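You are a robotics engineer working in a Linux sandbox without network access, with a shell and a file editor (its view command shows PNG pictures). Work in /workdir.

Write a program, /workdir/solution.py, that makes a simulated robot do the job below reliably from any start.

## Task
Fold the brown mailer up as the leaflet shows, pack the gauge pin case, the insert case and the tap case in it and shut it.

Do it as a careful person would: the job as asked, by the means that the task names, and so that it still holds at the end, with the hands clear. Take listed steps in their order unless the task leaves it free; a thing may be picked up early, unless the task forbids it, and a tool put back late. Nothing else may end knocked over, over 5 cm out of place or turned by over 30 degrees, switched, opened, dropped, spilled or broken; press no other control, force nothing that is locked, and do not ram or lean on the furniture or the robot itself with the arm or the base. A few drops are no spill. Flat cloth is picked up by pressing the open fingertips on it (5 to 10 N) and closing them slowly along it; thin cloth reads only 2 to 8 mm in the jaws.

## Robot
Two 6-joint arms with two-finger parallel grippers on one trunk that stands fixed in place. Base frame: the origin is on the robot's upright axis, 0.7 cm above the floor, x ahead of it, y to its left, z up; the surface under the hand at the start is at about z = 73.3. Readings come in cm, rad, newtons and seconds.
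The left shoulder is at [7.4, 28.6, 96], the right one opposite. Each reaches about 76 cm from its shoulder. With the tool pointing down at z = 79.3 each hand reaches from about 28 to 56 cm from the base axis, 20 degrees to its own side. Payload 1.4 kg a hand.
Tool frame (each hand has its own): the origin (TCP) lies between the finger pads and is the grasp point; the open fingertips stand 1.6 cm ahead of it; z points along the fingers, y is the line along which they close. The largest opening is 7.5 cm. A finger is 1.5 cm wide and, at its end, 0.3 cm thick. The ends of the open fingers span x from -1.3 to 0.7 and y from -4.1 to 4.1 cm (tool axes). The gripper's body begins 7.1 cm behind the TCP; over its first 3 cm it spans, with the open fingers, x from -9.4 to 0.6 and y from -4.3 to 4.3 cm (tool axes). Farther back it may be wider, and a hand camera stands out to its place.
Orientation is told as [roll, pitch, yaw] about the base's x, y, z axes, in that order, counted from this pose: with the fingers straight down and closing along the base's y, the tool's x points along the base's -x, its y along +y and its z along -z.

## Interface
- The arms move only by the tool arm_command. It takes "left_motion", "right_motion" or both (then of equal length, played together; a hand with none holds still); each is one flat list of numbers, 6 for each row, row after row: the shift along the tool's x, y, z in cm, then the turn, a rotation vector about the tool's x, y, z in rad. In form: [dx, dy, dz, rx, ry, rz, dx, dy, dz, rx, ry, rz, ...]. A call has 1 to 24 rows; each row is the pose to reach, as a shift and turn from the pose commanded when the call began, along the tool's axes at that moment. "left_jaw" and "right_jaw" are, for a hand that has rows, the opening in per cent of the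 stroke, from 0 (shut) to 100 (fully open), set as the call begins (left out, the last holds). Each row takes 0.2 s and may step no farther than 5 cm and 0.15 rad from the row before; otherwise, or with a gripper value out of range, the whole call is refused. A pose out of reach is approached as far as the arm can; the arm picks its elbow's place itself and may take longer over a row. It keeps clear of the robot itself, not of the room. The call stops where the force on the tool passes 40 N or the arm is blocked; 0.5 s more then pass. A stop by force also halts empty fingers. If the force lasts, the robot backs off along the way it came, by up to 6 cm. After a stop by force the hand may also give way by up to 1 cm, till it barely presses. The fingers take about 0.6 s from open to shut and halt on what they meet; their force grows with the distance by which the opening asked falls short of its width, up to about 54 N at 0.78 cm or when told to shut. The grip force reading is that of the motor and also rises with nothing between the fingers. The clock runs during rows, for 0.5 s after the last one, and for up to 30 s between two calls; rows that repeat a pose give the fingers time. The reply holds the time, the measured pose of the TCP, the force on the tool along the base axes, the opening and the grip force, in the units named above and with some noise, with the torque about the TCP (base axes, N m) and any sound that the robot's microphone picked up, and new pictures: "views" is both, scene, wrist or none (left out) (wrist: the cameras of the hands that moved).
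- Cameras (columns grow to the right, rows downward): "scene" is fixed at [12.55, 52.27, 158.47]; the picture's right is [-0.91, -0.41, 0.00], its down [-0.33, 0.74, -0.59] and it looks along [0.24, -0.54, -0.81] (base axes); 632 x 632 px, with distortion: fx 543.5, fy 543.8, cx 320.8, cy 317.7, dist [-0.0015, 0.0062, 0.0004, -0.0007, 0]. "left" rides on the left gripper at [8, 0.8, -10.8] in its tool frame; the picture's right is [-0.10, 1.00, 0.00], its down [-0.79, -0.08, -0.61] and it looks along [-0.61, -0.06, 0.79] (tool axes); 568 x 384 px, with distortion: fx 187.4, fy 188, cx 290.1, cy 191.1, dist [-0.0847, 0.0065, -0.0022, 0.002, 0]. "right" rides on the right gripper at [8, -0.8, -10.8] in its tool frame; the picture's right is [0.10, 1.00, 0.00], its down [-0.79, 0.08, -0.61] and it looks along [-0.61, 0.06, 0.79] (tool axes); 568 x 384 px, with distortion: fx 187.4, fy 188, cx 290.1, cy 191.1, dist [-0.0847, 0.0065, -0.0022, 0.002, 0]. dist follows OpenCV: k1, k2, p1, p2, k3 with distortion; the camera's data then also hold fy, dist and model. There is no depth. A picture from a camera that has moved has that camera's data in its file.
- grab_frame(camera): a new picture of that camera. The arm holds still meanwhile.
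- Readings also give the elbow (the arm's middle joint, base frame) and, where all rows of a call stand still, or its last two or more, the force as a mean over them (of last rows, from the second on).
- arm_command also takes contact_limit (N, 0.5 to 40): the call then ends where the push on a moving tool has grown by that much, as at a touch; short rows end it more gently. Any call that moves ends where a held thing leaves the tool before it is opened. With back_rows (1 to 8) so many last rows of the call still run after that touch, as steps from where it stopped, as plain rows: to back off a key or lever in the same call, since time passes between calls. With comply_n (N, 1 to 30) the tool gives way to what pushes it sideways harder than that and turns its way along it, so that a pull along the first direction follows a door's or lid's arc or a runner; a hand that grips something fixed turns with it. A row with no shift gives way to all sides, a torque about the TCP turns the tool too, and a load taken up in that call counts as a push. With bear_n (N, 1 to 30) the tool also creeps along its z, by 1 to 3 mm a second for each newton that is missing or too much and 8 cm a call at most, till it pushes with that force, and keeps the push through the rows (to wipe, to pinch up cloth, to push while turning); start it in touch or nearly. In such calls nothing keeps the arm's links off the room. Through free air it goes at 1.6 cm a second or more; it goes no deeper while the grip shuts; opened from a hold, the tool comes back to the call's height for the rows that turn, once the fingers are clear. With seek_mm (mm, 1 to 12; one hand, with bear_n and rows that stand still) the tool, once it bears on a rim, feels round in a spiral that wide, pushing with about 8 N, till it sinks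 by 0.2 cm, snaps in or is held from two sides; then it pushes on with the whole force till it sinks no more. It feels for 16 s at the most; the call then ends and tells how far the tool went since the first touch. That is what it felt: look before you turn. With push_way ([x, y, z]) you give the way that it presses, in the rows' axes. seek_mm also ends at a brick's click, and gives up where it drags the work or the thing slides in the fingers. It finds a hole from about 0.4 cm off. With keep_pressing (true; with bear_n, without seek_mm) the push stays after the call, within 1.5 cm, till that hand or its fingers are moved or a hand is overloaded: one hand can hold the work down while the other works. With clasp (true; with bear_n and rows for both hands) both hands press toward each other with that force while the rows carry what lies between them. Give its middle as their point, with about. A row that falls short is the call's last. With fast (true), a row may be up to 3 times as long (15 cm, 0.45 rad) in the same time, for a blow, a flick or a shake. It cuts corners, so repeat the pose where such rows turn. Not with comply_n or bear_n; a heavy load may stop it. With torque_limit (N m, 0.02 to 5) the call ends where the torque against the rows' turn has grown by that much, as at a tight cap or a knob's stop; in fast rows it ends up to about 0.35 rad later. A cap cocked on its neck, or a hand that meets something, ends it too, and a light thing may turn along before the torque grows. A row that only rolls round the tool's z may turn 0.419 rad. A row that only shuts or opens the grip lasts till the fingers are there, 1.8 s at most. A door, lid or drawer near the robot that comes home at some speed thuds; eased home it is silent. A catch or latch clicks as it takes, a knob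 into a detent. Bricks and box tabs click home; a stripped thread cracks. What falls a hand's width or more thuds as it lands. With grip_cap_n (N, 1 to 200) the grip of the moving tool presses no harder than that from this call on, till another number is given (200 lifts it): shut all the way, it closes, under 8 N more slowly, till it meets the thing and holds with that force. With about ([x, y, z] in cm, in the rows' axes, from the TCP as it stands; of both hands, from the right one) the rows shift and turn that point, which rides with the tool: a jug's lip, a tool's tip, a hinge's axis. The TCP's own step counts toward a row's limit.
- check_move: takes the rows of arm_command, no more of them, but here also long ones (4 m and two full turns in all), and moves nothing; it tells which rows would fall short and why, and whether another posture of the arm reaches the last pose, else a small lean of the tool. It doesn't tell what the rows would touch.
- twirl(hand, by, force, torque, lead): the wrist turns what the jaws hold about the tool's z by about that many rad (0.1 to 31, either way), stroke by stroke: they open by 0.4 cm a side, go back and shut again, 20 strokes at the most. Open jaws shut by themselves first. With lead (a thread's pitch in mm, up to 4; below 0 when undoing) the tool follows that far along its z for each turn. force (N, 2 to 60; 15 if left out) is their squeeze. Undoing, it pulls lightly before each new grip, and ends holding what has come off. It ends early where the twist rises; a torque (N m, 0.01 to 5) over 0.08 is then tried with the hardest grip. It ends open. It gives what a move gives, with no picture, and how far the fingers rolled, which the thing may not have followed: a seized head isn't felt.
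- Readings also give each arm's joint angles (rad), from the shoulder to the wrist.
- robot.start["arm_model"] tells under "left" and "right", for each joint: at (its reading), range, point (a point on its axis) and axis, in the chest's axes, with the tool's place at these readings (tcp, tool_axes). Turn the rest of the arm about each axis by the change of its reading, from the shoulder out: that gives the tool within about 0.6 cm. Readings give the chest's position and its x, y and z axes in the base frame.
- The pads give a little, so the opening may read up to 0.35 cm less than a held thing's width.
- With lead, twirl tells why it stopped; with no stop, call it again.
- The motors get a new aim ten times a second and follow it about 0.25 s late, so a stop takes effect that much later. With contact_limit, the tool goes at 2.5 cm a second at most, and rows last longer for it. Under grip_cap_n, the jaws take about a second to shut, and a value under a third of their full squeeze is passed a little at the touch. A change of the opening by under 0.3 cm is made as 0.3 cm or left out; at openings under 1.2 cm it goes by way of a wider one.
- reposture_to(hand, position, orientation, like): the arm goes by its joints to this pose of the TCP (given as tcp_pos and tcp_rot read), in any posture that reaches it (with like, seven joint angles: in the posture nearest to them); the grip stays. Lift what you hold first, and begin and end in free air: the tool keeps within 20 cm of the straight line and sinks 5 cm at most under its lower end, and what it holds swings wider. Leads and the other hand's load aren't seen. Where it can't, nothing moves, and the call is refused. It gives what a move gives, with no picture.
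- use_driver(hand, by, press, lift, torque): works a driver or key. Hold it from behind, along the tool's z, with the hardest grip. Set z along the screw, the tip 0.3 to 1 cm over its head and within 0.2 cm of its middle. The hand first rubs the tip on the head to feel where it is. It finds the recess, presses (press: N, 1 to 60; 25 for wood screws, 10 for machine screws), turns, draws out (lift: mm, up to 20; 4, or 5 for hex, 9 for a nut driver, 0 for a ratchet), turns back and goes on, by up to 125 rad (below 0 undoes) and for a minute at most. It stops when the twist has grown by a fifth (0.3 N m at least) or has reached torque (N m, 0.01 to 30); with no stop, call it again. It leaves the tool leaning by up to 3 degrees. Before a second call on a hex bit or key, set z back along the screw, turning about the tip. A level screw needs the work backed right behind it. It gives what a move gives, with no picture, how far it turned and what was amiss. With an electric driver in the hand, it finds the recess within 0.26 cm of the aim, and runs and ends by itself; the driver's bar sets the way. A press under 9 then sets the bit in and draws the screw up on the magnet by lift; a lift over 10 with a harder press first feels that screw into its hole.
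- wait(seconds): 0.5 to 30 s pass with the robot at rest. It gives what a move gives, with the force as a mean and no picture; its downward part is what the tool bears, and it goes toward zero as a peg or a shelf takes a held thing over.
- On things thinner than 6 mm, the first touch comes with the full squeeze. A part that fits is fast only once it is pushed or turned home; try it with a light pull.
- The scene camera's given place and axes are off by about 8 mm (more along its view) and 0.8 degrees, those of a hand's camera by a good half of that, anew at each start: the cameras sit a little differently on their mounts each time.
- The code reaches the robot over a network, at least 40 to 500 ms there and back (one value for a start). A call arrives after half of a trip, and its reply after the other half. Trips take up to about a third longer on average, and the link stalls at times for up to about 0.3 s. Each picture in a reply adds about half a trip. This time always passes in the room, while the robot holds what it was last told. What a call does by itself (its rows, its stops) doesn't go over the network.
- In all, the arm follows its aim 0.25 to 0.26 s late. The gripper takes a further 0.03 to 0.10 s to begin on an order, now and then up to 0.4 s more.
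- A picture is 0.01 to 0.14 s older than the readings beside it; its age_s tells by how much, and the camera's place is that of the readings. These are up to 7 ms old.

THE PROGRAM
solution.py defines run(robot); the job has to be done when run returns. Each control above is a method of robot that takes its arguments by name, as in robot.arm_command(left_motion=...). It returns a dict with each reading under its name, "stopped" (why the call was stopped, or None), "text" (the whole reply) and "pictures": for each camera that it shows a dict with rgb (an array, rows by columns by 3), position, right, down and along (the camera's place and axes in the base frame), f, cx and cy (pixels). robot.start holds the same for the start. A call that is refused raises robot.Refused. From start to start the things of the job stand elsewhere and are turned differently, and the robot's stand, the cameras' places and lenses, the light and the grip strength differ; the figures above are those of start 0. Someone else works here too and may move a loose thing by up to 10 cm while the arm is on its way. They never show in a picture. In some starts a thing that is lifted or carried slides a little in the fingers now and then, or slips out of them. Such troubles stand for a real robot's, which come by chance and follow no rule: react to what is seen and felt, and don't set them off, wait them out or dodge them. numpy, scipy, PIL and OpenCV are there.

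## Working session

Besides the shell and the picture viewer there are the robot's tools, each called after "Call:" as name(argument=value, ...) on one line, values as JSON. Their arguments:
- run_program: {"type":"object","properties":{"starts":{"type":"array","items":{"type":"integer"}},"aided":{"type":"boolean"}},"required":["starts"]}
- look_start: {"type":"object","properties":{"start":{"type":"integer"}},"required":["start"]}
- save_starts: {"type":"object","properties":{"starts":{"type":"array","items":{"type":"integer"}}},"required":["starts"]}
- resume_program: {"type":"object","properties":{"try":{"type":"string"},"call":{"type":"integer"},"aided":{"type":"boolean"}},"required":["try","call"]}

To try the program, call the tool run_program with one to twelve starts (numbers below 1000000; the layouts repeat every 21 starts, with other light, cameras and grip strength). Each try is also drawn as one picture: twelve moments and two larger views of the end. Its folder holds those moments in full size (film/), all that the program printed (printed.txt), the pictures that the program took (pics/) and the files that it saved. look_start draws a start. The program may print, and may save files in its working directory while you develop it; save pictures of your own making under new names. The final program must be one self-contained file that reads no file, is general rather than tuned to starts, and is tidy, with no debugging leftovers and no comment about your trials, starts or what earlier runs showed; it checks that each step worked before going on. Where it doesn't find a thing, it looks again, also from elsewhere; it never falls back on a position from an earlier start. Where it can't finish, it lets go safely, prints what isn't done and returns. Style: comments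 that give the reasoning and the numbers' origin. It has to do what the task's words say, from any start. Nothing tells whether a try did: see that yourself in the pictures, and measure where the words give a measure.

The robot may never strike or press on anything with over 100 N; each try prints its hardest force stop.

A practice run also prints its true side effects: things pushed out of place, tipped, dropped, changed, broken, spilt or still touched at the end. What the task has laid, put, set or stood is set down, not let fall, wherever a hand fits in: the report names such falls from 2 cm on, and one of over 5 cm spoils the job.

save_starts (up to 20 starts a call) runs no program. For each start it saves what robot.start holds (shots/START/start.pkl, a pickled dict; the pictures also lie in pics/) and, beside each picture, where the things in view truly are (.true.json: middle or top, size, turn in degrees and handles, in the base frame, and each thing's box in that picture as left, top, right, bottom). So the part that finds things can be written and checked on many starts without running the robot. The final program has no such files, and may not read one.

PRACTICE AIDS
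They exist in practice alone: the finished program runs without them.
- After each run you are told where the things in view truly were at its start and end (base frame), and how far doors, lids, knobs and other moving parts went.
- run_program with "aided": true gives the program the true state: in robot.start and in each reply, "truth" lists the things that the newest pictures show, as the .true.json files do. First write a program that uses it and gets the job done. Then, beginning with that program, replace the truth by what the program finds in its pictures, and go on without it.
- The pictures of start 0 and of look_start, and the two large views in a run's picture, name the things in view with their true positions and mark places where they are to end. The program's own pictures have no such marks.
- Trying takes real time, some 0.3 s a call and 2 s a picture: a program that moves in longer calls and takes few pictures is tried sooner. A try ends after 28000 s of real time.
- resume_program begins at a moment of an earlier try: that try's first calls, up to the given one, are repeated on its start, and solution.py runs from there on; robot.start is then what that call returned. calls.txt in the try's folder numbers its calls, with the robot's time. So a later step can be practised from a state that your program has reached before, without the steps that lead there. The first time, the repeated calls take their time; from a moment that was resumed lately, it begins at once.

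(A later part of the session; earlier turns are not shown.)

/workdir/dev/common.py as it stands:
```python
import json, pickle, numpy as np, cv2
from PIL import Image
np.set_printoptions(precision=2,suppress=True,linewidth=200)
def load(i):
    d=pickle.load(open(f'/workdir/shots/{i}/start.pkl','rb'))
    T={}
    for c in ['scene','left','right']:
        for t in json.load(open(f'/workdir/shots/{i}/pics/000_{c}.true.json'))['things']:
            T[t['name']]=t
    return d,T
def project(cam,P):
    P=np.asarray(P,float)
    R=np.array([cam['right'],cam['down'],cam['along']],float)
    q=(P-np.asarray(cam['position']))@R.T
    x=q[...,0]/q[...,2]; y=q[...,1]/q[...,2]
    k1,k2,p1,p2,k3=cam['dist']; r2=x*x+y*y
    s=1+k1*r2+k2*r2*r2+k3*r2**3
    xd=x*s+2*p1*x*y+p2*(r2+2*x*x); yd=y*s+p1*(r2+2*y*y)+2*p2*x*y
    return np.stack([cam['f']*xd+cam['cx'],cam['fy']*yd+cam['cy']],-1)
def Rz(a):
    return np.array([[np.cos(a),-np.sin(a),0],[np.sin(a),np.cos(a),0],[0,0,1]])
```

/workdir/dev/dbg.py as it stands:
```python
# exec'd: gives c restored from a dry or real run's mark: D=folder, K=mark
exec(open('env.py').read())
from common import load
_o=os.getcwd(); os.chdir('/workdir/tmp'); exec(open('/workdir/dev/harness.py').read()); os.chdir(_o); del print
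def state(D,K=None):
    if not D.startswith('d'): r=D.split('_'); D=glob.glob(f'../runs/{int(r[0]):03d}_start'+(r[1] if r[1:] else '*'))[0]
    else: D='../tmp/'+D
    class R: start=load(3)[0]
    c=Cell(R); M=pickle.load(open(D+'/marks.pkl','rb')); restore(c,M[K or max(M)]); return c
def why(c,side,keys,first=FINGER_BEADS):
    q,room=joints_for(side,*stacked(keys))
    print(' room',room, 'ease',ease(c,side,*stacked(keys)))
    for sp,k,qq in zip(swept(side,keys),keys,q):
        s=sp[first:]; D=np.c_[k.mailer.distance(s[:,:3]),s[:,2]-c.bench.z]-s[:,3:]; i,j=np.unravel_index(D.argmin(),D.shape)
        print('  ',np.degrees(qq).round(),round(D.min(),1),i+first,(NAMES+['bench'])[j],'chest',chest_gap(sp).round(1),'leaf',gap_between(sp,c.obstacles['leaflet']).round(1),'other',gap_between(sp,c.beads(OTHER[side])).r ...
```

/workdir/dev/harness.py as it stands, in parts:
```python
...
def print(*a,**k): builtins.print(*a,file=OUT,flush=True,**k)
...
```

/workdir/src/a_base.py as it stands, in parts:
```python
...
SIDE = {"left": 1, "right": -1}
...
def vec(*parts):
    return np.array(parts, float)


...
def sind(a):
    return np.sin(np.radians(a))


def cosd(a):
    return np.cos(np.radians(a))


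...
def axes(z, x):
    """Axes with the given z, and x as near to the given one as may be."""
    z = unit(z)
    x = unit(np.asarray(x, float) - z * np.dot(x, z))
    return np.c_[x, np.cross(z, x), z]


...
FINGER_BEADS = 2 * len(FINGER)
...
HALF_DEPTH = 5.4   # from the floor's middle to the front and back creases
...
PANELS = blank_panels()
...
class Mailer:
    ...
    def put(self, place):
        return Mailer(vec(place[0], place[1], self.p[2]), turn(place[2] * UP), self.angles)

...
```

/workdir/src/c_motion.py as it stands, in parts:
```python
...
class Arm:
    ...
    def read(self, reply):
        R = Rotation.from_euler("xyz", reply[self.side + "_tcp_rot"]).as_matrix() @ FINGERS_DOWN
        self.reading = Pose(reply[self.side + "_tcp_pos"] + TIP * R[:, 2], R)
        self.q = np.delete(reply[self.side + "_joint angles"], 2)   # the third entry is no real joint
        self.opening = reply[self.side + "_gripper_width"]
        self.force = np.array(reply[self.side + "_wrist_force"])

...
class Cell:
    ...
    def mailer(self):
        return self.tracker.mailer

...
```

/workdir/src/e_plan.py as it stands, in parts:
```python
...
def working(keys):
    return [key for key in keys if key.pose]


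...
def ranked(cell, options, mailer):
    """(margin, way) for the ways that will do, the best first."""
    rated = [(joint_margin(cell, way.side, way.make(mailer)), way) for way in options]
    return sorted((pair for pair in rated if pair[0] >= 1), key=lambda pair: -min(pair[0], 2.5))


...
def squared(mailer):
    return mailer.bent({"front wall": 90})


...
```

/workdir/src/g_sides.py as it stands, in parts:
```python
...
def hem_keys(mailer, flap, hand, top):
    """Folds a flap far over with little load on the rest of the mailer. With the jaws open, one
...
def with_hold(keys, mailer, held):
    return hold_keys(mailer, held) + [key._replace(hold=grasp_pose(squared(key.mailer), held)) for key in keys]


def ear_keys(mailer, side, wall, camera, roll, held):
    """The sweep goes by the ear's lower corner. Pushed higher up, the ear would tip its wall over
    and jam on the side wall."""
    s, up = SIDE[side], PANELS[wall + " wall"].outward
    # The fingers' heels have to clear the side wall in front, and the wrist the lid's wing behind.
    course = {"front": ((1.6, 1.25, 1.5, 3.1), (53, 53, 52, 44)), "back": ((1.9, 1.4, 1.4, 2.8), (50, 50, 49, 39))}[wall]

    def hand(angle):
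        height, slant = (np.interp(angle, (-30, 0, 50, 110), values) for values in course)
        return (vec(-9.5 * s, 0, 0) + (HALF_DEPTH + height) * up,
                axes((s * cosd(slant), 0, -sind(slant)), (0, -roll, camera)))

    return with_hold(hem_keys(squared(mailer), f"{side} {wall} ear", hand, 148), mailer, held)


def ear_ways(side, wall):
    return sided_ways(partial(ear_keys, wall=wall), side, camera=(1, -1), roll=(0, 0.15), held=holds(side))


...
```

```bash
cd /workdir/dev; cat > t.py <<'E'
exec(open('dbg.py').read())
c=state('53_15',245)
def ek(mailer, side, wall, camera, roll, held):
    s, up = SIDE[side], PANELS[wall + " wall"].outward
    def hand(angle):
        height, slant = (np.interp(angle, (-30, 0, 50, 110), values) for values in COURSE)
        return (vec(-9.5 * s, 0, 0) + (HALF_DEPTH + height) * up, axes((s * cosd(slant), 0, -sind(slant)), (0, -roll, camera)))
    return with_hold(hem_keys(squared(mailer), f"{side} {wall} ear", hand, 148), mailer, held)
ear_keys=ek
for COURSE in (((1.9, 1.4, 1.4, 2.8), (50, 50, 49, 39)),((2.3, 1.7, 1.6, 2.8), (54, 54, 51, 39)),((2.3, 1.6, 1.5, 2.8), (57, 56, 53, 39))):
    print(COURSE)
    for x in (38,42,46):
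        out=[]
        for y in (-8,0,8):
            for yaw in (-100,-90,-80):
                m=c.mailer.put(vec(x,y,np.radians(yaw))); R=ranked(c,ear_ways('left','back'),m)
                out.append(f"{R[0][0]:.1f}{'+-'[R[0][1].make.keywords['camera']<0]}" if R else '  - ')
            out.append('|')
        print(x,*out)
    m=c.mailer.put(vec(43,0,np.radians(-90))); why(c,'left',working(ear_ways('left','back')[0].make(m))[:7],0 if COURSE[1][0]==50 else FINGER_BEADS)
E
python3 t.py; grep -h "^  ear" ../runs/053*/out.txt | sed -E "s/.*'wall': '(\w+)'.*'camera': (-?1), 'roll': ([0-9.]+).*/\1 \2 \3/" | sort | uniq -c
```

```text
((1.9, 1.4, 1.4, 2.8), (50, 50, 49, 39))
38 2.0+ 1.2+   -  | 2.6+ 2.3+ 1.2+ | 2.6+ 2.6+ 2.6+ |
42   -  1.2+   -  |   -  2.5+ 1.2+ |   -  2.6+ 2.6+ |
46   -  1.2+   -  |   -  2.4+ 1.2+ |   -    -  2.6+ |
 room [0.52 0.46 0.46 0.45 0.41 0.36 0.29] ease 2.9240573350928423
   [-1. 64. 67. 50. 50. 88.] 1.7 0 left back ear chest 9.3 leaf 15.2 other 14.5
   [ 1. 67. 67. 45. 50. 91.] 0.7 32 bench chest 8.9 leaf 14.3 other 13.1
   [ 1. 62. 79. 38. 50. 91.] -0.3 4 left back ear chest 9.7 leaf 16.5 other 11.2
   [ 2. 58. 87. 33. 49. 92.] -0.0 0 left back ear chest 10.4 leaf 18.5 other 9.6
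   [ 3. 56. 93. 28. 47. 95.] -0.1 0 left back ear chest 10.7 leaf 19.8 other 8.0
   [ 5. 56. 95. 23. 43. 98.] -0.2 32 left inner wall chest 10.7 leaf 20.1 other 7.2
   [  7.  57.  95.  20.  40. 101.] -0.4 32 left inner wall chest 10.6 leaf 19.8 other 6.4
((2.3, 1.7, 1.6, 2.8), (54, 54, 51, 39))
38 2.0+ 1.2+   -  | 2.6+ 2.3+ 1.2+ | 2.6+ 2.6+ 2.6+ |
42   -  1.2+   -  |   -  2.5+ 1.2+ |   -  2.6+ 2.6+ |
46   -  1.2+   -  |   -  2.5+ 1.2+ |   -    -  2.6+ |
 room [0.49 0.45 0.44 0.43 0.4  0.35 0.29] ease 2.9240573350928423
   [-0. 62. 67. 51. 54. 90.] 5.7 54 left lid wing chest 9.7 leaf 15.9 other 13.6
   [ 2. 65. 68. 46. 54. 92.] 3.2 54 left lid wing chest 9.2 leaf 14.9 other 12.3
   [ 2. 60. 79. 39. 54. 93.] 1.7 54 left lid wing chest 10.1 leaf 17.0 other 10.4
   [ 3. 57. 87. 34. 52. 93.] 1.7 54 left lid wing chest 10.6 leaf 18.8 other 9.0
   [ 4. 55. 93. 29. 49. 95.] 2.3 54 left lid wing chest 10.9 leaf 20.1 other 7.6
   [ 5. 55. 95. 24. 43. 98.] 1.5 41 left inner wall chest 10.8 leaf 20.2 other 7.0
   [  7.  57.  95.  20.  40. 101.] 1.0 41 left inner wall chest 10.6 leaf 19.8 other 6.4
((2.3, 1.6, 1.5, 2.8), (57, 56, 53, 39))
38 2.0+ 1.2+   -  | 2.6+ 2.3+ 1.2+ | 2.6+ 2.6+ 2.6+ |
42   -  1.2+   -  |   -  2.5+ 1.2+ |   -  2.6+ 2.6+ |
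46   -  1.2+   -  |   -  2.5+ 1.2+ |   -  1.2+ 2.6+ |
 room [0.47 0.43 0.43 0.42 0.39 0.35 0.29] ease 2.9240573350928423
   [ 1. 61. 67. 51. 57. 91.] 5.5 54 left lid wing chest 9.9 leaf 16.2 other 12.9
   [ 3. 64. 68. 46. 57. 93.] 3.1 54 left lid wing chest 9.4 leaf 15.2 other 11.7
   [ 3. 59. 79. 39. 56. 93.] 1.5 54 left lid wing chest 10.1 leaf 17.2 other 10.0
   [ 3. 56. 88. 34. 54. 94.] 1.5 54 left lid wing chest 10.7 leaf 19.0 other 8.6
   [ 4. 54. 93. 29. 51. 95.] 2.1 54 left lid wing chest 11.0 leaf 20.3 other 7.3
   [ 5. 55. 95. 24. 44. 98.] 1.6 41 left inner wall chest 10.8 leaf 20.3 other 6.9
   [  7.  57.  95.  20.  40. 101.] 1.0 41 left inner wall chest 10.6 leaf 19.8 other 6.4
     14 back 1 0
      4 back 1 0.15
      6 front -1 0
      7 front 1 0
      3 front 1 0.15
```

```bash
cd /workdir && ls src dev && wc -l src/*.py && cat src/g_sides.py
```

```text
dev:
aid.py
cal1.py
cal2.py
cal3.py
common.py
cs.py
cst.py
dbg.py
dry.py
dryall.sh
e1.py
e2.py
e3.py
e4.py
e5.py
e6.py
e7.py
e8.py
ears.py
ed.py
env.py
fin.py
fmap.py
geo.py
guard.py
harness.py
inb.py
kin.py
l.sh
lay.py
lib0.py
logs.py
m1.py
mk.py
mkcs.py
mont.py
mp.py
o.sh
off.py
ortho.py
out.sh
out.txt
outline.py
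pics.py
pl.py
pnp.py
q.sh
r.sh
resurvey.py
rm.py
rp.py
s.sh
scan.py
seat.py
sides.py
st.py
sysid.py
t.py
t2.py
tab.py
top.py
top2.py
top3.py
tr.py
tx.py
vis0.py
x1.py
x10.py
x2.py
x3.py
x4.py
x5.py
x6.py
x7.py
x8.py
x9.py
xa.py
xb.py
xs.py
zoom.py

src:
a_base.py
b_vision.py
c_motion.py
d_survey.py
e_plan.py
f_walls.py
g_sides.py
h_cases.py
i_lid.py
y_job.py
z_run.py
   283 src/a_base.py
   428 src/b_vision.py
   293 src/c_motion.py
   232 src/d_survey.py
   354 src/e_plan.py
   181 src/f_walls.py
   207 src/g_sides.py
   224 src/h_cases.py
   157 src/i_lid.py
    87 src/y_job.py
    12 src/z_run.py
  2458 total


# ------------------------------------------------------------------ the ears and side walls

def holds(side):
    """Where the other hand may hold the front wall, well away from the working one."""
    s = SIDE[side]
    return [Grasp("front wall", 5.0 * s, slant, camera * s) for slant, camera in ((60, 1), (45, 1), (110, -1))]


def hem_keys(mailer, flap, hand, top):
    """Folds a flap far over with little load on the rest of the mailer. With the jaws open, one
    finger sweeps it past the upright and moves in over it; the jaws then shut on flap and parent,
    till the flap stands at `top` degrees. hand(angle) gives the point of the crease that the
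    finger circles and, in the floor's axes, the hand's axes."""
    parent, outward = PANELS[flap][:2]
    opening, inward, start = 5.3, 3.0, mailer.angles[flap]
    gap = inward * np.tan(np.radians(180 - top)) + 2 * HALF_CARD

    def key(out, over, angle, jaws=opening, back=0.0):
        """out and over place the leading finger's pad, at the corner that is 0.35 ahead of its tip."""
        at, R = hand(angle)
        R = mailer.R @ R
        leading = R[:, 1] * np.sign(R[:, 1] @ mailer.frames[parent][1][:, 2])
        tip = mailer.point(at + (out + 0.35) * outward + over * UP, parent) - jaws / 2 * leading - back * R[:, 2]
        return Key(Pose(tip, R), jaws, mailer.bent({flap: max(angle, start)}))

    behind = 5 * sind(min(start, -10)) - 1.4
    keys = [key(4.2, behind, -30, back=3), key(4.2, behind, -30)]
    keys += [key(4.15 * cosd(angle), 4.15 * sind(angle) - 0.4, angle) for angle in (0, 30, 60, 90)]
    keys += [key(-2, 3.5, 120), key(-inward, 3, 130), key(-inward, gap - HALF_CARD, top, gap), key(-inward, 3, 130)]
    return keys + [key(1.5, 3, 90), key(3, 3, 90, back=4)]


def hem(cell, way, flap):
    side = way.side
    keys = approach(cell, way, flap)
    follow(cell, side, keys[1:-4])
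    cell.settle(side, within=0.25); hand(cell,side,'over')
    follow(cell, side, keys[-4:-3], 1, jaws={side: keys[-4].opening}, grip_cap_n=15)
    cell.wait(DWELL); hand(cell,side,'squeezed'); snap(cell,'squeezed',side)
    follow(cell, side, keys[-3:], 6, jaws={side: keys[-1].opening})
    expect_rest(cell, keys[-4].mailer)


def with_hold(keys, mailer, held):
    return hold_keys(mailer, held) + [key._replace(hold=grasp_pose(squared(key.mailer), held)) for key in keys]


def ear_keys(mailer, side, wall, camera, roll, held):
    """The sweep goes by the ear's lower corner. Pushed higher up, the ear would tip its wall over
    and jam on the side wall."""
    s, up = SIDE[side], PANELS[wall + " wall"].outward
    # The fingers' heels have to clear the side wall in front, and the wrist the lid's wing behind.
    course = {"front": ((1.6, 1.25, 1.5, 3.1), (53, 53, 52, 44)), "back": ((1.9, 1.4, 1.4, 2.8), (50, 50, 49, 39))}[wall]

    def hand(angle):
        height, slant = (np.interp(angle, (-30, 0, 50, 110), values) for values in course)
        return (vec(-9.5 * s, 0, 0) + (HALF_DEPTH + height) * up,
                axes((s * cosd(slant), 0, -sind(slant)), (0, -roll, camera)))

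    return with_hold(hem_keys(squared(mailer), f"{side} {wall} ear", hand, 148), mailer, held)


def ear_ways(side, wall):
    return sided_ways(partial(ear_keys, wall=wall), side, camera=(1, -1), roll=(0, 0.15), held=holds(side))


def side_fold(side, outer, top, inner):
    return {side + " outer wall": outer, side + " wall top": top, side + " inner wall": inner}


LOCKED = (89.6, 86, 93)   # the tabs bottom out before the wall's top is quite level


def side_states(side):
    """A side wall is either locked or has sprung back."""
    sprung = [side_fold(side, outer, 0.6 * roll, roll) for outer in range(0, 61, 6) for roll in (0, 20, 45, 65)]
    return sprung + [side_fold(side, *LOCKED)]


def side_keys(mailer, side, lean, held):
    """The holder rolls the mailer so that a finger gets under the inner wall. That finger lifts the
    outer wall against the ears, rolls the inner wall over them and pushes it down. The tabs then
    ride on the floor; the jaws clamp both walls and roll inward, which shears the inner one home."""
    s = SIDE[side]

    def key(shape, tip, steep, opening=0.0, press=0.0, torque=0.0, finger=1):
        """The tip is that of the leading finger (1) or of the trailing one (-1)."""
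        fingers = cosd(lean) * vec(s * cosd(steep), 0, -sind(steep)) + vec(0, sind(lean), 0)
        middle = tip - finger * opening / 2 * vec(s * sind(steep), 0, cosd(steep))
        return Key(mailer.pose(middle, fingers, (0, -1, 0), -press * UP, (0, s * torque, 0)), opening, shape)

    def pushing(fold, wall, along, *hand, **more):
        shape = mailer.bent(fold)
        return key(shape, (shape.point((-along * s, -1, -0.4), side + wall) - mailer.p) @ mailer.R, *hand, **more)

    if mailer.angles[side + " inner wall"] < 25:
        flat = mailer.angles[side + " outer wall"] < 12
        rolled = mailer.tilted((0, 9 * s * flat, 0), (HALF_WIDTH * s, 0, 0))
        keys = [key(rolled, vec(-24.5 * s, -1, 1.8), 38), key(rolled, vec(-19 * s, -1, 1.3), 38)]
        keys += [pushing(side_fold(side, outer, outer / 6, outer / 6), " inner wall", 19.3, max(38, 0.9 * outer))
                 for outer in (18, 36, 54, 72, 90)]
        keys += [pushing(side_fold(side, 90, roll, roll), " inner wall", 19.3, 90, 4.5, press)
                 for roll, press in ((32, 1), (45, 4), (57, 4))]
    else:
        # A wall that has sprung open again is pushed up by the trailing finger.
        start = mailer.angles[side + " outer wall"]
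        keys = [pushing({side + " outer wall": outer}, " outer wall", 14.3, 45, 5.5, finger=-1)
                for outer in np.linspace(max(start - 20, 15), 90, 4)]
        keys[0] = keys[0]._replace(mailer=mailer)
        keys += [pushing(side_fold(side, 90, 60, 65), " outer wall", 13.8, 70, 5.5, 2, finger=-1)]
    done = mailer.bent(side_fold(side, *LOCKED))
    keys += [key(done, vec(-10.05 * s, -1, z), 90, opening, press, finger=-1)
             for z, opening, press in ((3.2, 4.5, 3), (2.8, 3.0, 2), (3.3, 1.6, 0))]
    # Three layers are 0.9 thick; asked for 0.75, the jaws press with some 30 N.
    keys += [key(done, vec(-9.85 * s, -1, 3.3), steep, 0.75, press, torque, finger=-1)
             for steep, press, torque in ((90, 0, 0), (103, 9, 110))]
    keys += [key(done, vec(-10.95 * s, -1, z), 90, 3.0, finger=-1) for z in (3.3, 8.5)]
    return with_hold(keys, mailer, held)


def side_ways(side):
    return sided_ways(side_keys, side, lean=(25, 35), held=holds(side))


def draw_up_keys(mailer, side, slant, camera, held):
    """A back wall that leans back lifts its ears, which then jam the side wall's top. The open jaws
    go astride the lid's wing and draw it forward till the ears stand on the floor."""
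    s, wing = SIDE[side], side + " lid wing"
    R = mailer.R @ axes((s * cosd(slant), 0, -sind(slant)), (0, 0, camera))
    standing = mailer.bent({"back wall": 89})
    drawn = mailer.bent({"back wall": 93, "lid": mailer.angles["lid"] + 7, wing: mailer.angles[wing] + 7})

    def key(shape, ahead=0.0, back=0.0):
        return Key(Pose(shape.point((-11.8 * s, 17, ahead), wing) - back * R[:, 2], R), 6.0, shape)

    return with_hold([key(mailer, 0, 5), key(mailer), key(drawn, 2.8), key(standing), key(standing, 0, 5)], mailer, held)


def draw_up_ways(side):
    return sided_ways(draw_up_keys, side, slant=(45, 60), camera=(1, -1), held=holds(side))


def draw_up_back_wall(cell):
    way = arrange(cell, draw_up_ways("left") + draw_up_ways("right")); print('  draw up',way.make.keywords)
    keys = approach(cell, take_hold(cell, way), way.side + " lid wing")
    follow(cell, way.side, keys[1:3])
    cell.wait(2); hand(cell,way.side,'drawn'); snap(cell,'drawn')
    follow(cell, way.side, keys[3:], 3)
    let_go(cell, OTHER[way.side])
    cell.tracker.assume({"back wall": 88, "lid": cell.mailer.angles["lid"] + 3}, 4)
    look(cell, shift=1.5); tell(cell,f'{cell.match:.2f}')


def later_strokes():
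    return [options for side in SIDE for options in (ear_ways(side, "front"), ear_ways(side, "back"), side_ways(side))]


def fold_ear(cell, side, wall):
    way = arrange(cell, ear_ways(side, wall), *later_strokes()); print('  ear',side,way.make.keywords)
    hem(cell, take_hold(cell, way), f"{side} {wall} ear")
    let_go(cell, OTHER[side])
    cell.tracker.assume({name: min(cell.mailer.angles[name], 87) for name in ("front wall", "back wall")}, 4)
    look(cell, anywhere(f"{side} {wall} ear", -32, 120), shift=1.5); tell(cell,f'{cell.match:.2f}')


def work_jaws(cell, side, keys, speed=3.0):
    """Follows keys with their openings. The robot stops when card slips in the jaws; here it is meant to."""
    for opening, run in itertools.groupby(keys, lambda key: round(key.opening, 2)):
        path = [key.pose for key in run]
        for attempt in range(4):
            if cell.move({side: path + path[-1:] * 2}, speed, {side: opening}, grip_cap_n=200):
                break
            if "left the tool" not in cell.reply["text"]:
                raise Trouble(f"the {side} hand was stopped")
            path = path[np.argmin([apart(pose, cell.pose(side))[0] for pose in path]):]
        hand(cell,side); snap(cell,f'grip {cell.reply[side+"_grasp_force"]}',side)


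def fold_side(cell, side):
    if cell.mailer.angles[OTHER[side] + " outer wall"] < 80:
        arrange(cell, side_ways(side))
        draw_up_back_wall(cell)
    way = arrange(cell, side_ways(side)); print('  side',side,way.make.keywords)
    holder, clicks = OTHER[side], cell.clicks
    keys = approach(cell, take_hold(cell, way))
    level = cell.arms[holder].goal
    cell.move({holder: [riding(level, "floor", cell.mailer, keys[0].mailer)]})
    cell.settle(holder, within=0.2)
    follow(cell, side, keys[1:2])
    cell.move({side: [keys[2].pose], holder: [level]}, 4)
    cell.tracker.assume(side_fold(side, *LOCKED), 1)
    work_jaws(cell, side, keys[3:-5])
    loose, clamped, rolled = keys[-5:-2]
    for effort in (1.0, 1.3, 1.6):
        harder = rolled._replace(pose=between(clamped.pose, rolled.pose, effort))
        with suppress(Trouble):   # where the robot stops, it has pressed as hard as it may
            work_jaws(cell, side, [loose, *[clamped] * 5, *[harder] * 4])
        # The jaws open as the load comes off: rolling back in their grip would draw the tabs out.
        work_jaws(cell, side, [keys[-2]._replace(opening=2.4)], 8)
        if cell.clicks > clicks:
            break
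    work_jaws(cell, side, keys[-1:])
    let_go(cell, holder)
    cell.tracker.assume({"front wall": 89.5, "back wall": 88.5}, 1)
    look(cell, *[side_states(side)] * (cell.clicks == clicks), shift=1.5); tell(cell,f'{cell.match:.2f}')
```

```bash
cd /workdir && cat src/y_job.py src/z_run.py && cat src/i_lid.py
```

```text
# ------------------------------------------------------------------ the job

# A step is worked at till it is seen to be done. Its doubts are those to look into after trouble.
Step = namedtuple("Step", "what done work doubts")
ATTEMPTS = 8


def folded_to(name, least):
    return lambda cell: cell.mailer.angles[name] > least


def job():
    """The steps in the leaflet's order. The cases go in before the lid's flaps bar the way."""
    def crease(name, least, work, low=-20):
        return Step("fold the " + name, folded_to(name, least), work, [anywhere(name, low, 110)])

    yield Step("find the mailer", lambda cell: cell.surveyed, survey, [])
    for name in CASES:
        yield Step("find the " + name, lambda cell, name=name: name in cell.cases, partial(seek_case, name=name), [])
    yield Step("pry the front wall up", folded_to("front wall", PRIED), pry, [anywhere("front wall", 0, 60)])
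    yield crease("front wall", 74, partial(fold_wall, wall="front", options=front_ways()), 0)
    yield crease("back wall", 74, raise_back_wall, 0)
    for side, wall in itertools.product(SIDE, ("front", "back")):
        yield crease(f"{side} {wall} ear", 68, partial(fold_ear, side=side, wall=wall))
    for side in SIDE:
        yield Step(f"lock the {side} side wall", folded_to(side + " outer wall", 80), partial(fold_side, side=side), [side_states(side)])
    for name in [*SLOTS] * 2:   # a later case may shift an earlier one
        yield Step("pack the " + name, partial(is_packed, name=name), partial(pack, name=name), [])
    for side in SIDE:
        yield crease(side + " lid wing", 86, partial(fold_wing, side=side))
    yield crease(TUCK, 48, fold_tuck)
    yield Step("shut the lid", folded_to("lid", 85), shut_lid, [LID_STATES])


def seek_case(cell, name):
    """Looks over the bench from one place after another till a case is seen."""
    for x, y, swing in ((48, 28, 10), (48, 46, -20), (66, 15, 20), (40, 0, 35), (30, 40, -45)):
        for side in sorted(SIDE, key=lambda side: -SIDE[side] * cell.cases.get(name, cell.mailer).p[1]):
            try:
                cell.travel(side, watching(cell, side, vec(x, SIDE[side] * y, 0), swing))
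            except Trouble:
                continue
            if find_case(cell, cell.views(side), name):
                tellcase(cell,name)
                return
    raise Trouble(f"the {name} is nowhere to be seen")


def find_cases(cell, views):
    for name in CASES:
        if name not in cell.inside and not find_case(cell, views, name):
            seek_case(cell, name)


def clear_hands(cell):
    """Lets go of everything, the holding hand last and only once the mailer is back on the bench."""
    for side in sorted(SIDE, key=lambda side: cell.arms[side].anchor is not None):
        arm = cell.arms[side]
        if arm.case and arm.opening > 1.1:
            put_aside(cell, side)
        arm.load, arm.case = np.zeros((0, 4)), None
        if arm.anchor:
            cell.move({side: [arm.anchor]})
        if arm.anchor or cell.clearance(side, cell.joints(side), arm.opening) < 1:
            withdraw(cell, side, 4, max(arm.opening, 2.4))
    cell.tracker.reset(cell.tracker.AT["lift"], 0, 0.002)
    for side in sorted(SIDE, key=lambda side: -SIDE[side] * cell.pose(side).p[1]):
        stand_by(cell, side)


def carry_out(cell, step):
    """True once the step is done. After a try that seems to have failed the hands stand back,
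    and everything is looked at afresh."""
    for cell.failures in range(ATTEMPTS):
        try:
            if cell.failures and cell.surveyed:
                clear_hands(cell)
                find_cases(cell, look(cell, *step.doubts, shift=3)); tell(cell,f'recovered {cell.match:.2f}')
            if not step.done(cell):
                step.work(cell); mark(cell,step.what)
            if step.done(cell):
                return True
        except Trouble as trouble:
            print(f"{step.what}: {trouble}"); print('TROUBLE',traceback.format_exc().count('\n'),[l.split(' in ')[-1] for l in traceback.format_exc().split('\n') if 'File' in l])
    return False


def run(robot):
    cell, steps = Cell(robot), list(job())
    while steps and carry_out(cell, steps[0]):
        steps.pop(0)
    undone = list(dict.fromkeys(step.what for step in steps))
    try:
        clear_hands(cell)
    except Trouble as trouble:
        undone.append(f"take the hands clear ({trouble})")
    print("Not done: " + "; ".join(undone) if undone else "The mailer is packed and shut.")


# ------------------------------------------------------------------ the lid

TUCK = "tuck flap"
# The flap is either free or held by the front wall.
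LID_STATES = [{"lid": lid, TUCK: tuck} for lid in range(-5, 92, 4) for tuck in (48, 66, 179 - lid) if tuck < 112]


def wring(cell, side, keys):
    """Pinches card at the second key, folds it, and lets it come back by the last four."""
    follow(cell, side, keys[1:2])
    cell.settle(side, within=0.3)
    pinch(cell, side)
    follow(cell, side, keys[2:-4], 6)
    cell.wait(DWELL); hand(cell,side,'top'); snap(cell,'top',side,OTHER[side],'scene')
    follow(cell, side, keys[-4:-1], 7)
    withdraw(cell, side, 4.5, keys[-1].opening)
    expect_rest(cell, keys[-5].mailer)


def wing_keys(mailer, side, lean, top=160):
    """Pinches a wing from above and turns it against the lid. The hand presses the mailer onto the
    bench the harder the farther it turns, so that the mailer does not turn along."""
    name, s = side + " lid wing", SIDE[side]
    fingers = vec(s * sind(lean), -cosd(lean), 0)

    def key(angle, opening, back=0.0, press=0.0):
        shape = mailer.bent({name: angle, TUCK: mailer.angles[TUCK] - np.interp(angle, (115, top), (0, 35))})
        pose = shape.pose(vec(-12.3 * s, 17.5, 0) - back * fingers, fingers, (-s, 0, 0), panel=name)
        lever = mailer.point((-np.interp(angle, (0, 90, top), (10, 6.5, 4)) * s, HALF_DEPTH, 0)) - pose.p
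        return Key(Pose(pose.p, pose.R, -press * UP, np.cross(lever, -press * UP)), opening, shape)

    # The wrist cannot follow a wing that is bent back; the jaws go astride it as if it were not.
    start = max(mailer.angles[name], 0)
    bent_back = mailer.point((-12.3 * s, 17.5, 0), name) - key(start, 0).pose.p
    keys = [Key(shifted(key(start, 0, back).pose, bent_back), 3.2, mailer) for back in (4, 0)]
    keys += [key(angle, 0.3, press=np.interp(angle, (40, 90, 130), (3, 6, 12))) for angle in np.linspace(start, top, 9)[1:]]
    return keys + [key(130, 0.3), key(100, 0.3), key(94, 2.2), key(94, 2.2, 4)]


def wing_ways(side):
    return sided_ways(wing_keys, side, lean=(42,))


def fold_wing(cell, side):
    way = arrange(cell, wing_ways(side)); print('  wing',way.side,way.make.keywords)
    stand_by(cell, OTHER[side], way.make(cell.mailer))
    wring(cell, side, approach(cell, way, side + " lid wing"))
    cell.tracker.assume({"lid": cell.mailer.angles["lid"], TUCK: -5}, 6)
    look(cell, anywhere(side + " lid wing", -20, 120), shift=2); tell(cell,f'{cell.match:.2f}')


def tuck_keys(mailer, side, slant, sway, held):
    """Pinches the flap from the side and turns it forward, while the lid sways back. It is to rest
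    well short of square: only then does it press on the front wall and keep the lid shut."""
    s, lid, tuck = SIDE[side], mailer.angles["lid"], mailer.angles[TUCK]
    fingers = vec(s * cosd(slant), -sind(slant), 0)

    def key(lid, tuck, opening, back=0.0):
        shape = mailer.bent({"lid": lid, TUCK: tuck})
        tip = vec(-4.1 * s, PANELS[TUCK].crease + 2.9, 0) - back * fingers   # so the fingers pass the wing
        return Key(shape.pose(tip, fingers, (0, -1, 0), panel=TUCK), opening, shape)

    keys = [key(lid, tuck, 3.0, 5), key(lid, tuck, 3.0)]
    keys += [key(*angles, 0.3) for angles in np.linspace((lid, tuck), (-sway, 123), 6)[1:]]
    return with_hold(keys + [key(-20, 85, 0.3), key(10, 61, 0.3), key(-6, 68, 2.6), key(-6, 68, 2.6, 5)], mailer, held)


def tuck_ways():
    return [way for side in SIDE for way in sided_ways(tuck_keys, side, sway=(38, 48), slant=(48, 56), held=holds(side))]


def fold_tuck(cell):
    way = arrange(cell, tuck_ways(), lid_ways()); print('  tuck',way.make.keywords)
    wring(cell, way.side, approach(cell, take_hold(cell, way)))
    let_go(cell, OTHER[way.side])
    cell.tracker.assume({"lid": -6}, 6)
    look(cell, anywhere(TUCK, 0, 100), anywhere(way.side + " lid wing", 69, 96), shift=1.5); tell(cell,f'{cell.match:.2f}')


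def nudge_keys(mailer, side, slant, camera):
    """A folded wing that has been brushed stays where it was left. Under 85 degrees it lands on
    the side wall, so a fingertip pushes it well in, from where it springs back to square."""
    name, s = side + " lid wing", SIDE[side]
    R = mailer.R @ axes((s * cosd(slant), 0, -sind(slant)), (0, 0, camera))
    return [Key(Pose(mailer.bent({name: angle}).point((-12.5 * s, 17.8, 0), name), R), 0,
                mailer.bent({name: max(angle, 90)})) for angle in (40, 80, 120, 80, 40)]


def nudge_wing(cell, side):
    way = arrange(cell, sided_ways(nudge_keys, side, slant=(35, 50), camera=(1, -1))); print('  nudge',way.make.keywords)
    stand_by(cell, OTHER[side], way.make(cell.mailer))
    follow(cell, side, approach(cell, way)[1:])
    cell.tracker.assume({side + " lid wing": 89})


def lid_keys(mailer, camera, lean, firm, tucked=118):
    """One fingertip on the flap draws the lid forward. The other lands on the lid, and the jaws bend the
    flap till its edge passes inside the front wall (104 degrees at least). That finger then shuts the lid."""
    crease, start = PANELS[TUCK].crease, (mailer.angles["lid"], mailer.angles[TUCK])

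    def key(shape, tip, finger, tilt, opening, press=0.0, inward=0.0):
        """The tip is that of the front finger (-1) or of the back one (1); they point `tilt` to the back."""
        lid = shape.angles["lid"]
        push = inward * vec(0, sind(lid), -cosd(lid)) - press * vec(0, cosd(lid), sind(lid))
        fingers = cosd(lean) * vec(0, sind(tilt), -cosd(tilt)) - vec(camera * sind(lean), 0, 0)
        middle = tip - finger * opening / 2 * vec(0, cosd(tilt), sind(tilt)) - 0.5 * abs(sind(lean)) * fingers
        return Key(mailer.pose(middle, fingers, (camera, 0, 0), push), opening, shape)

    def touches(lid, tuck):
        shape = mailer.bent({"lid": lid, TUCK: tuck})
        points = [shape.point((0, crease + along, -HALF_CARD), panel) for along, panel in ((3.5, TUCK), (-3.5, "lid"))]
        return shape, *((points - mailer.p) @ mailer.R)

    def astride(lid, tuck, press=0.0, inward=0.0, lift=0.0):
        shape, front, back = touches(lid, tuck)
        return key(shape, front + lift * UP, -1, max(lid + tuck / 2 - 90, -5), norm(back - front), press, inward)

    def on_lid(lid, tilt, opening, press=0.0):
        shape, _, back = touches(lid, 180 - lid)
        return key(shape, back, 1, tilt, opening, press)

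    # Without a firm push toward the hinge, the jaws would squeeze the corner out instead of bending it.
    keys = [astride(*start, lift=3)] + [astride(*values) for values in np.linspace((*start, 0, 0), (30, 92, 2, 0.6 * firm), 4)]
    keys += [astride(32, 105, 2, firm)] + [astride(33, tucked, 2, firm)] * 4
    keys += [astride(45, tucked, 2, 2), astride(57, tucked, 2, 1), astride(75, tucked, 3)]
    keys += [on_lid(79, 25, 4.2, 4), on_lid(83, 10, 4.9, 4), on_lid(86, 0, 5.8, 5), on_lid(90, 0, 5.8, 9)]
    return keys + [keys[-1]._replace(pose=shifted(keys[-1].pose, 4 * UP))]


def lid_ways(firm=3.5):
    return ways(lid_keys, lean=(0, 20, -20), camera=(1, -1), firm=[firm])


def shut_lid(cell):
    for side in SIDE:
        if cell.mailer.angles["lid"] < 35 and (cell.failures % 2 or cell.mailer.angles[side + " lid wing"] < 85):
            with suppress(Trouble):
                nudge_wing(cell, side)
    way = arrange(cell, lid_ways(3.5 + 0.5 * cell.failures)); print('  lid',way.side,way.make.keywords)
    side = way.side
    stand_by(cell, OTHER[side], way.make(cell.mailer))
    keys = approach(cell, way)
    work_jaws(cell, side, keys[1:-7]); snap(cell,'squeezed',OTHER[side],'scene')
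    # Half shut, the lid has hardly taken a set yet. A hand that is off its course by now tells
    # that a wing has caught or that the flap has slipped.
    if norm(((cell.pose(side).p - keys[-8].pose.p) @ cell.mailer.R)[1:]) > 1 + 0.15 * cell.failures:
        work_jaws(cell, side, keys[4::-1])
        raise Trouble("the lid's flaps would not go in")
    work_jaws(cell, side, keys[-7:-1])
    cell.wait(DWELL)
    follow(cell, side, keys[-1:])
    cell.tracker.assume({"lid": 90, TUCK: 90}, 3); snap(cell,'up')
    stand_by(cell, side)
    # On a shut mailer so many edges run side by side that the panels' shades tell more than a fit.
    cell.tracker.choose(look(cell, LID_STATES, shift=1.5), LID_STATES); tell(cell,f'{cell.match:.2f}')
```

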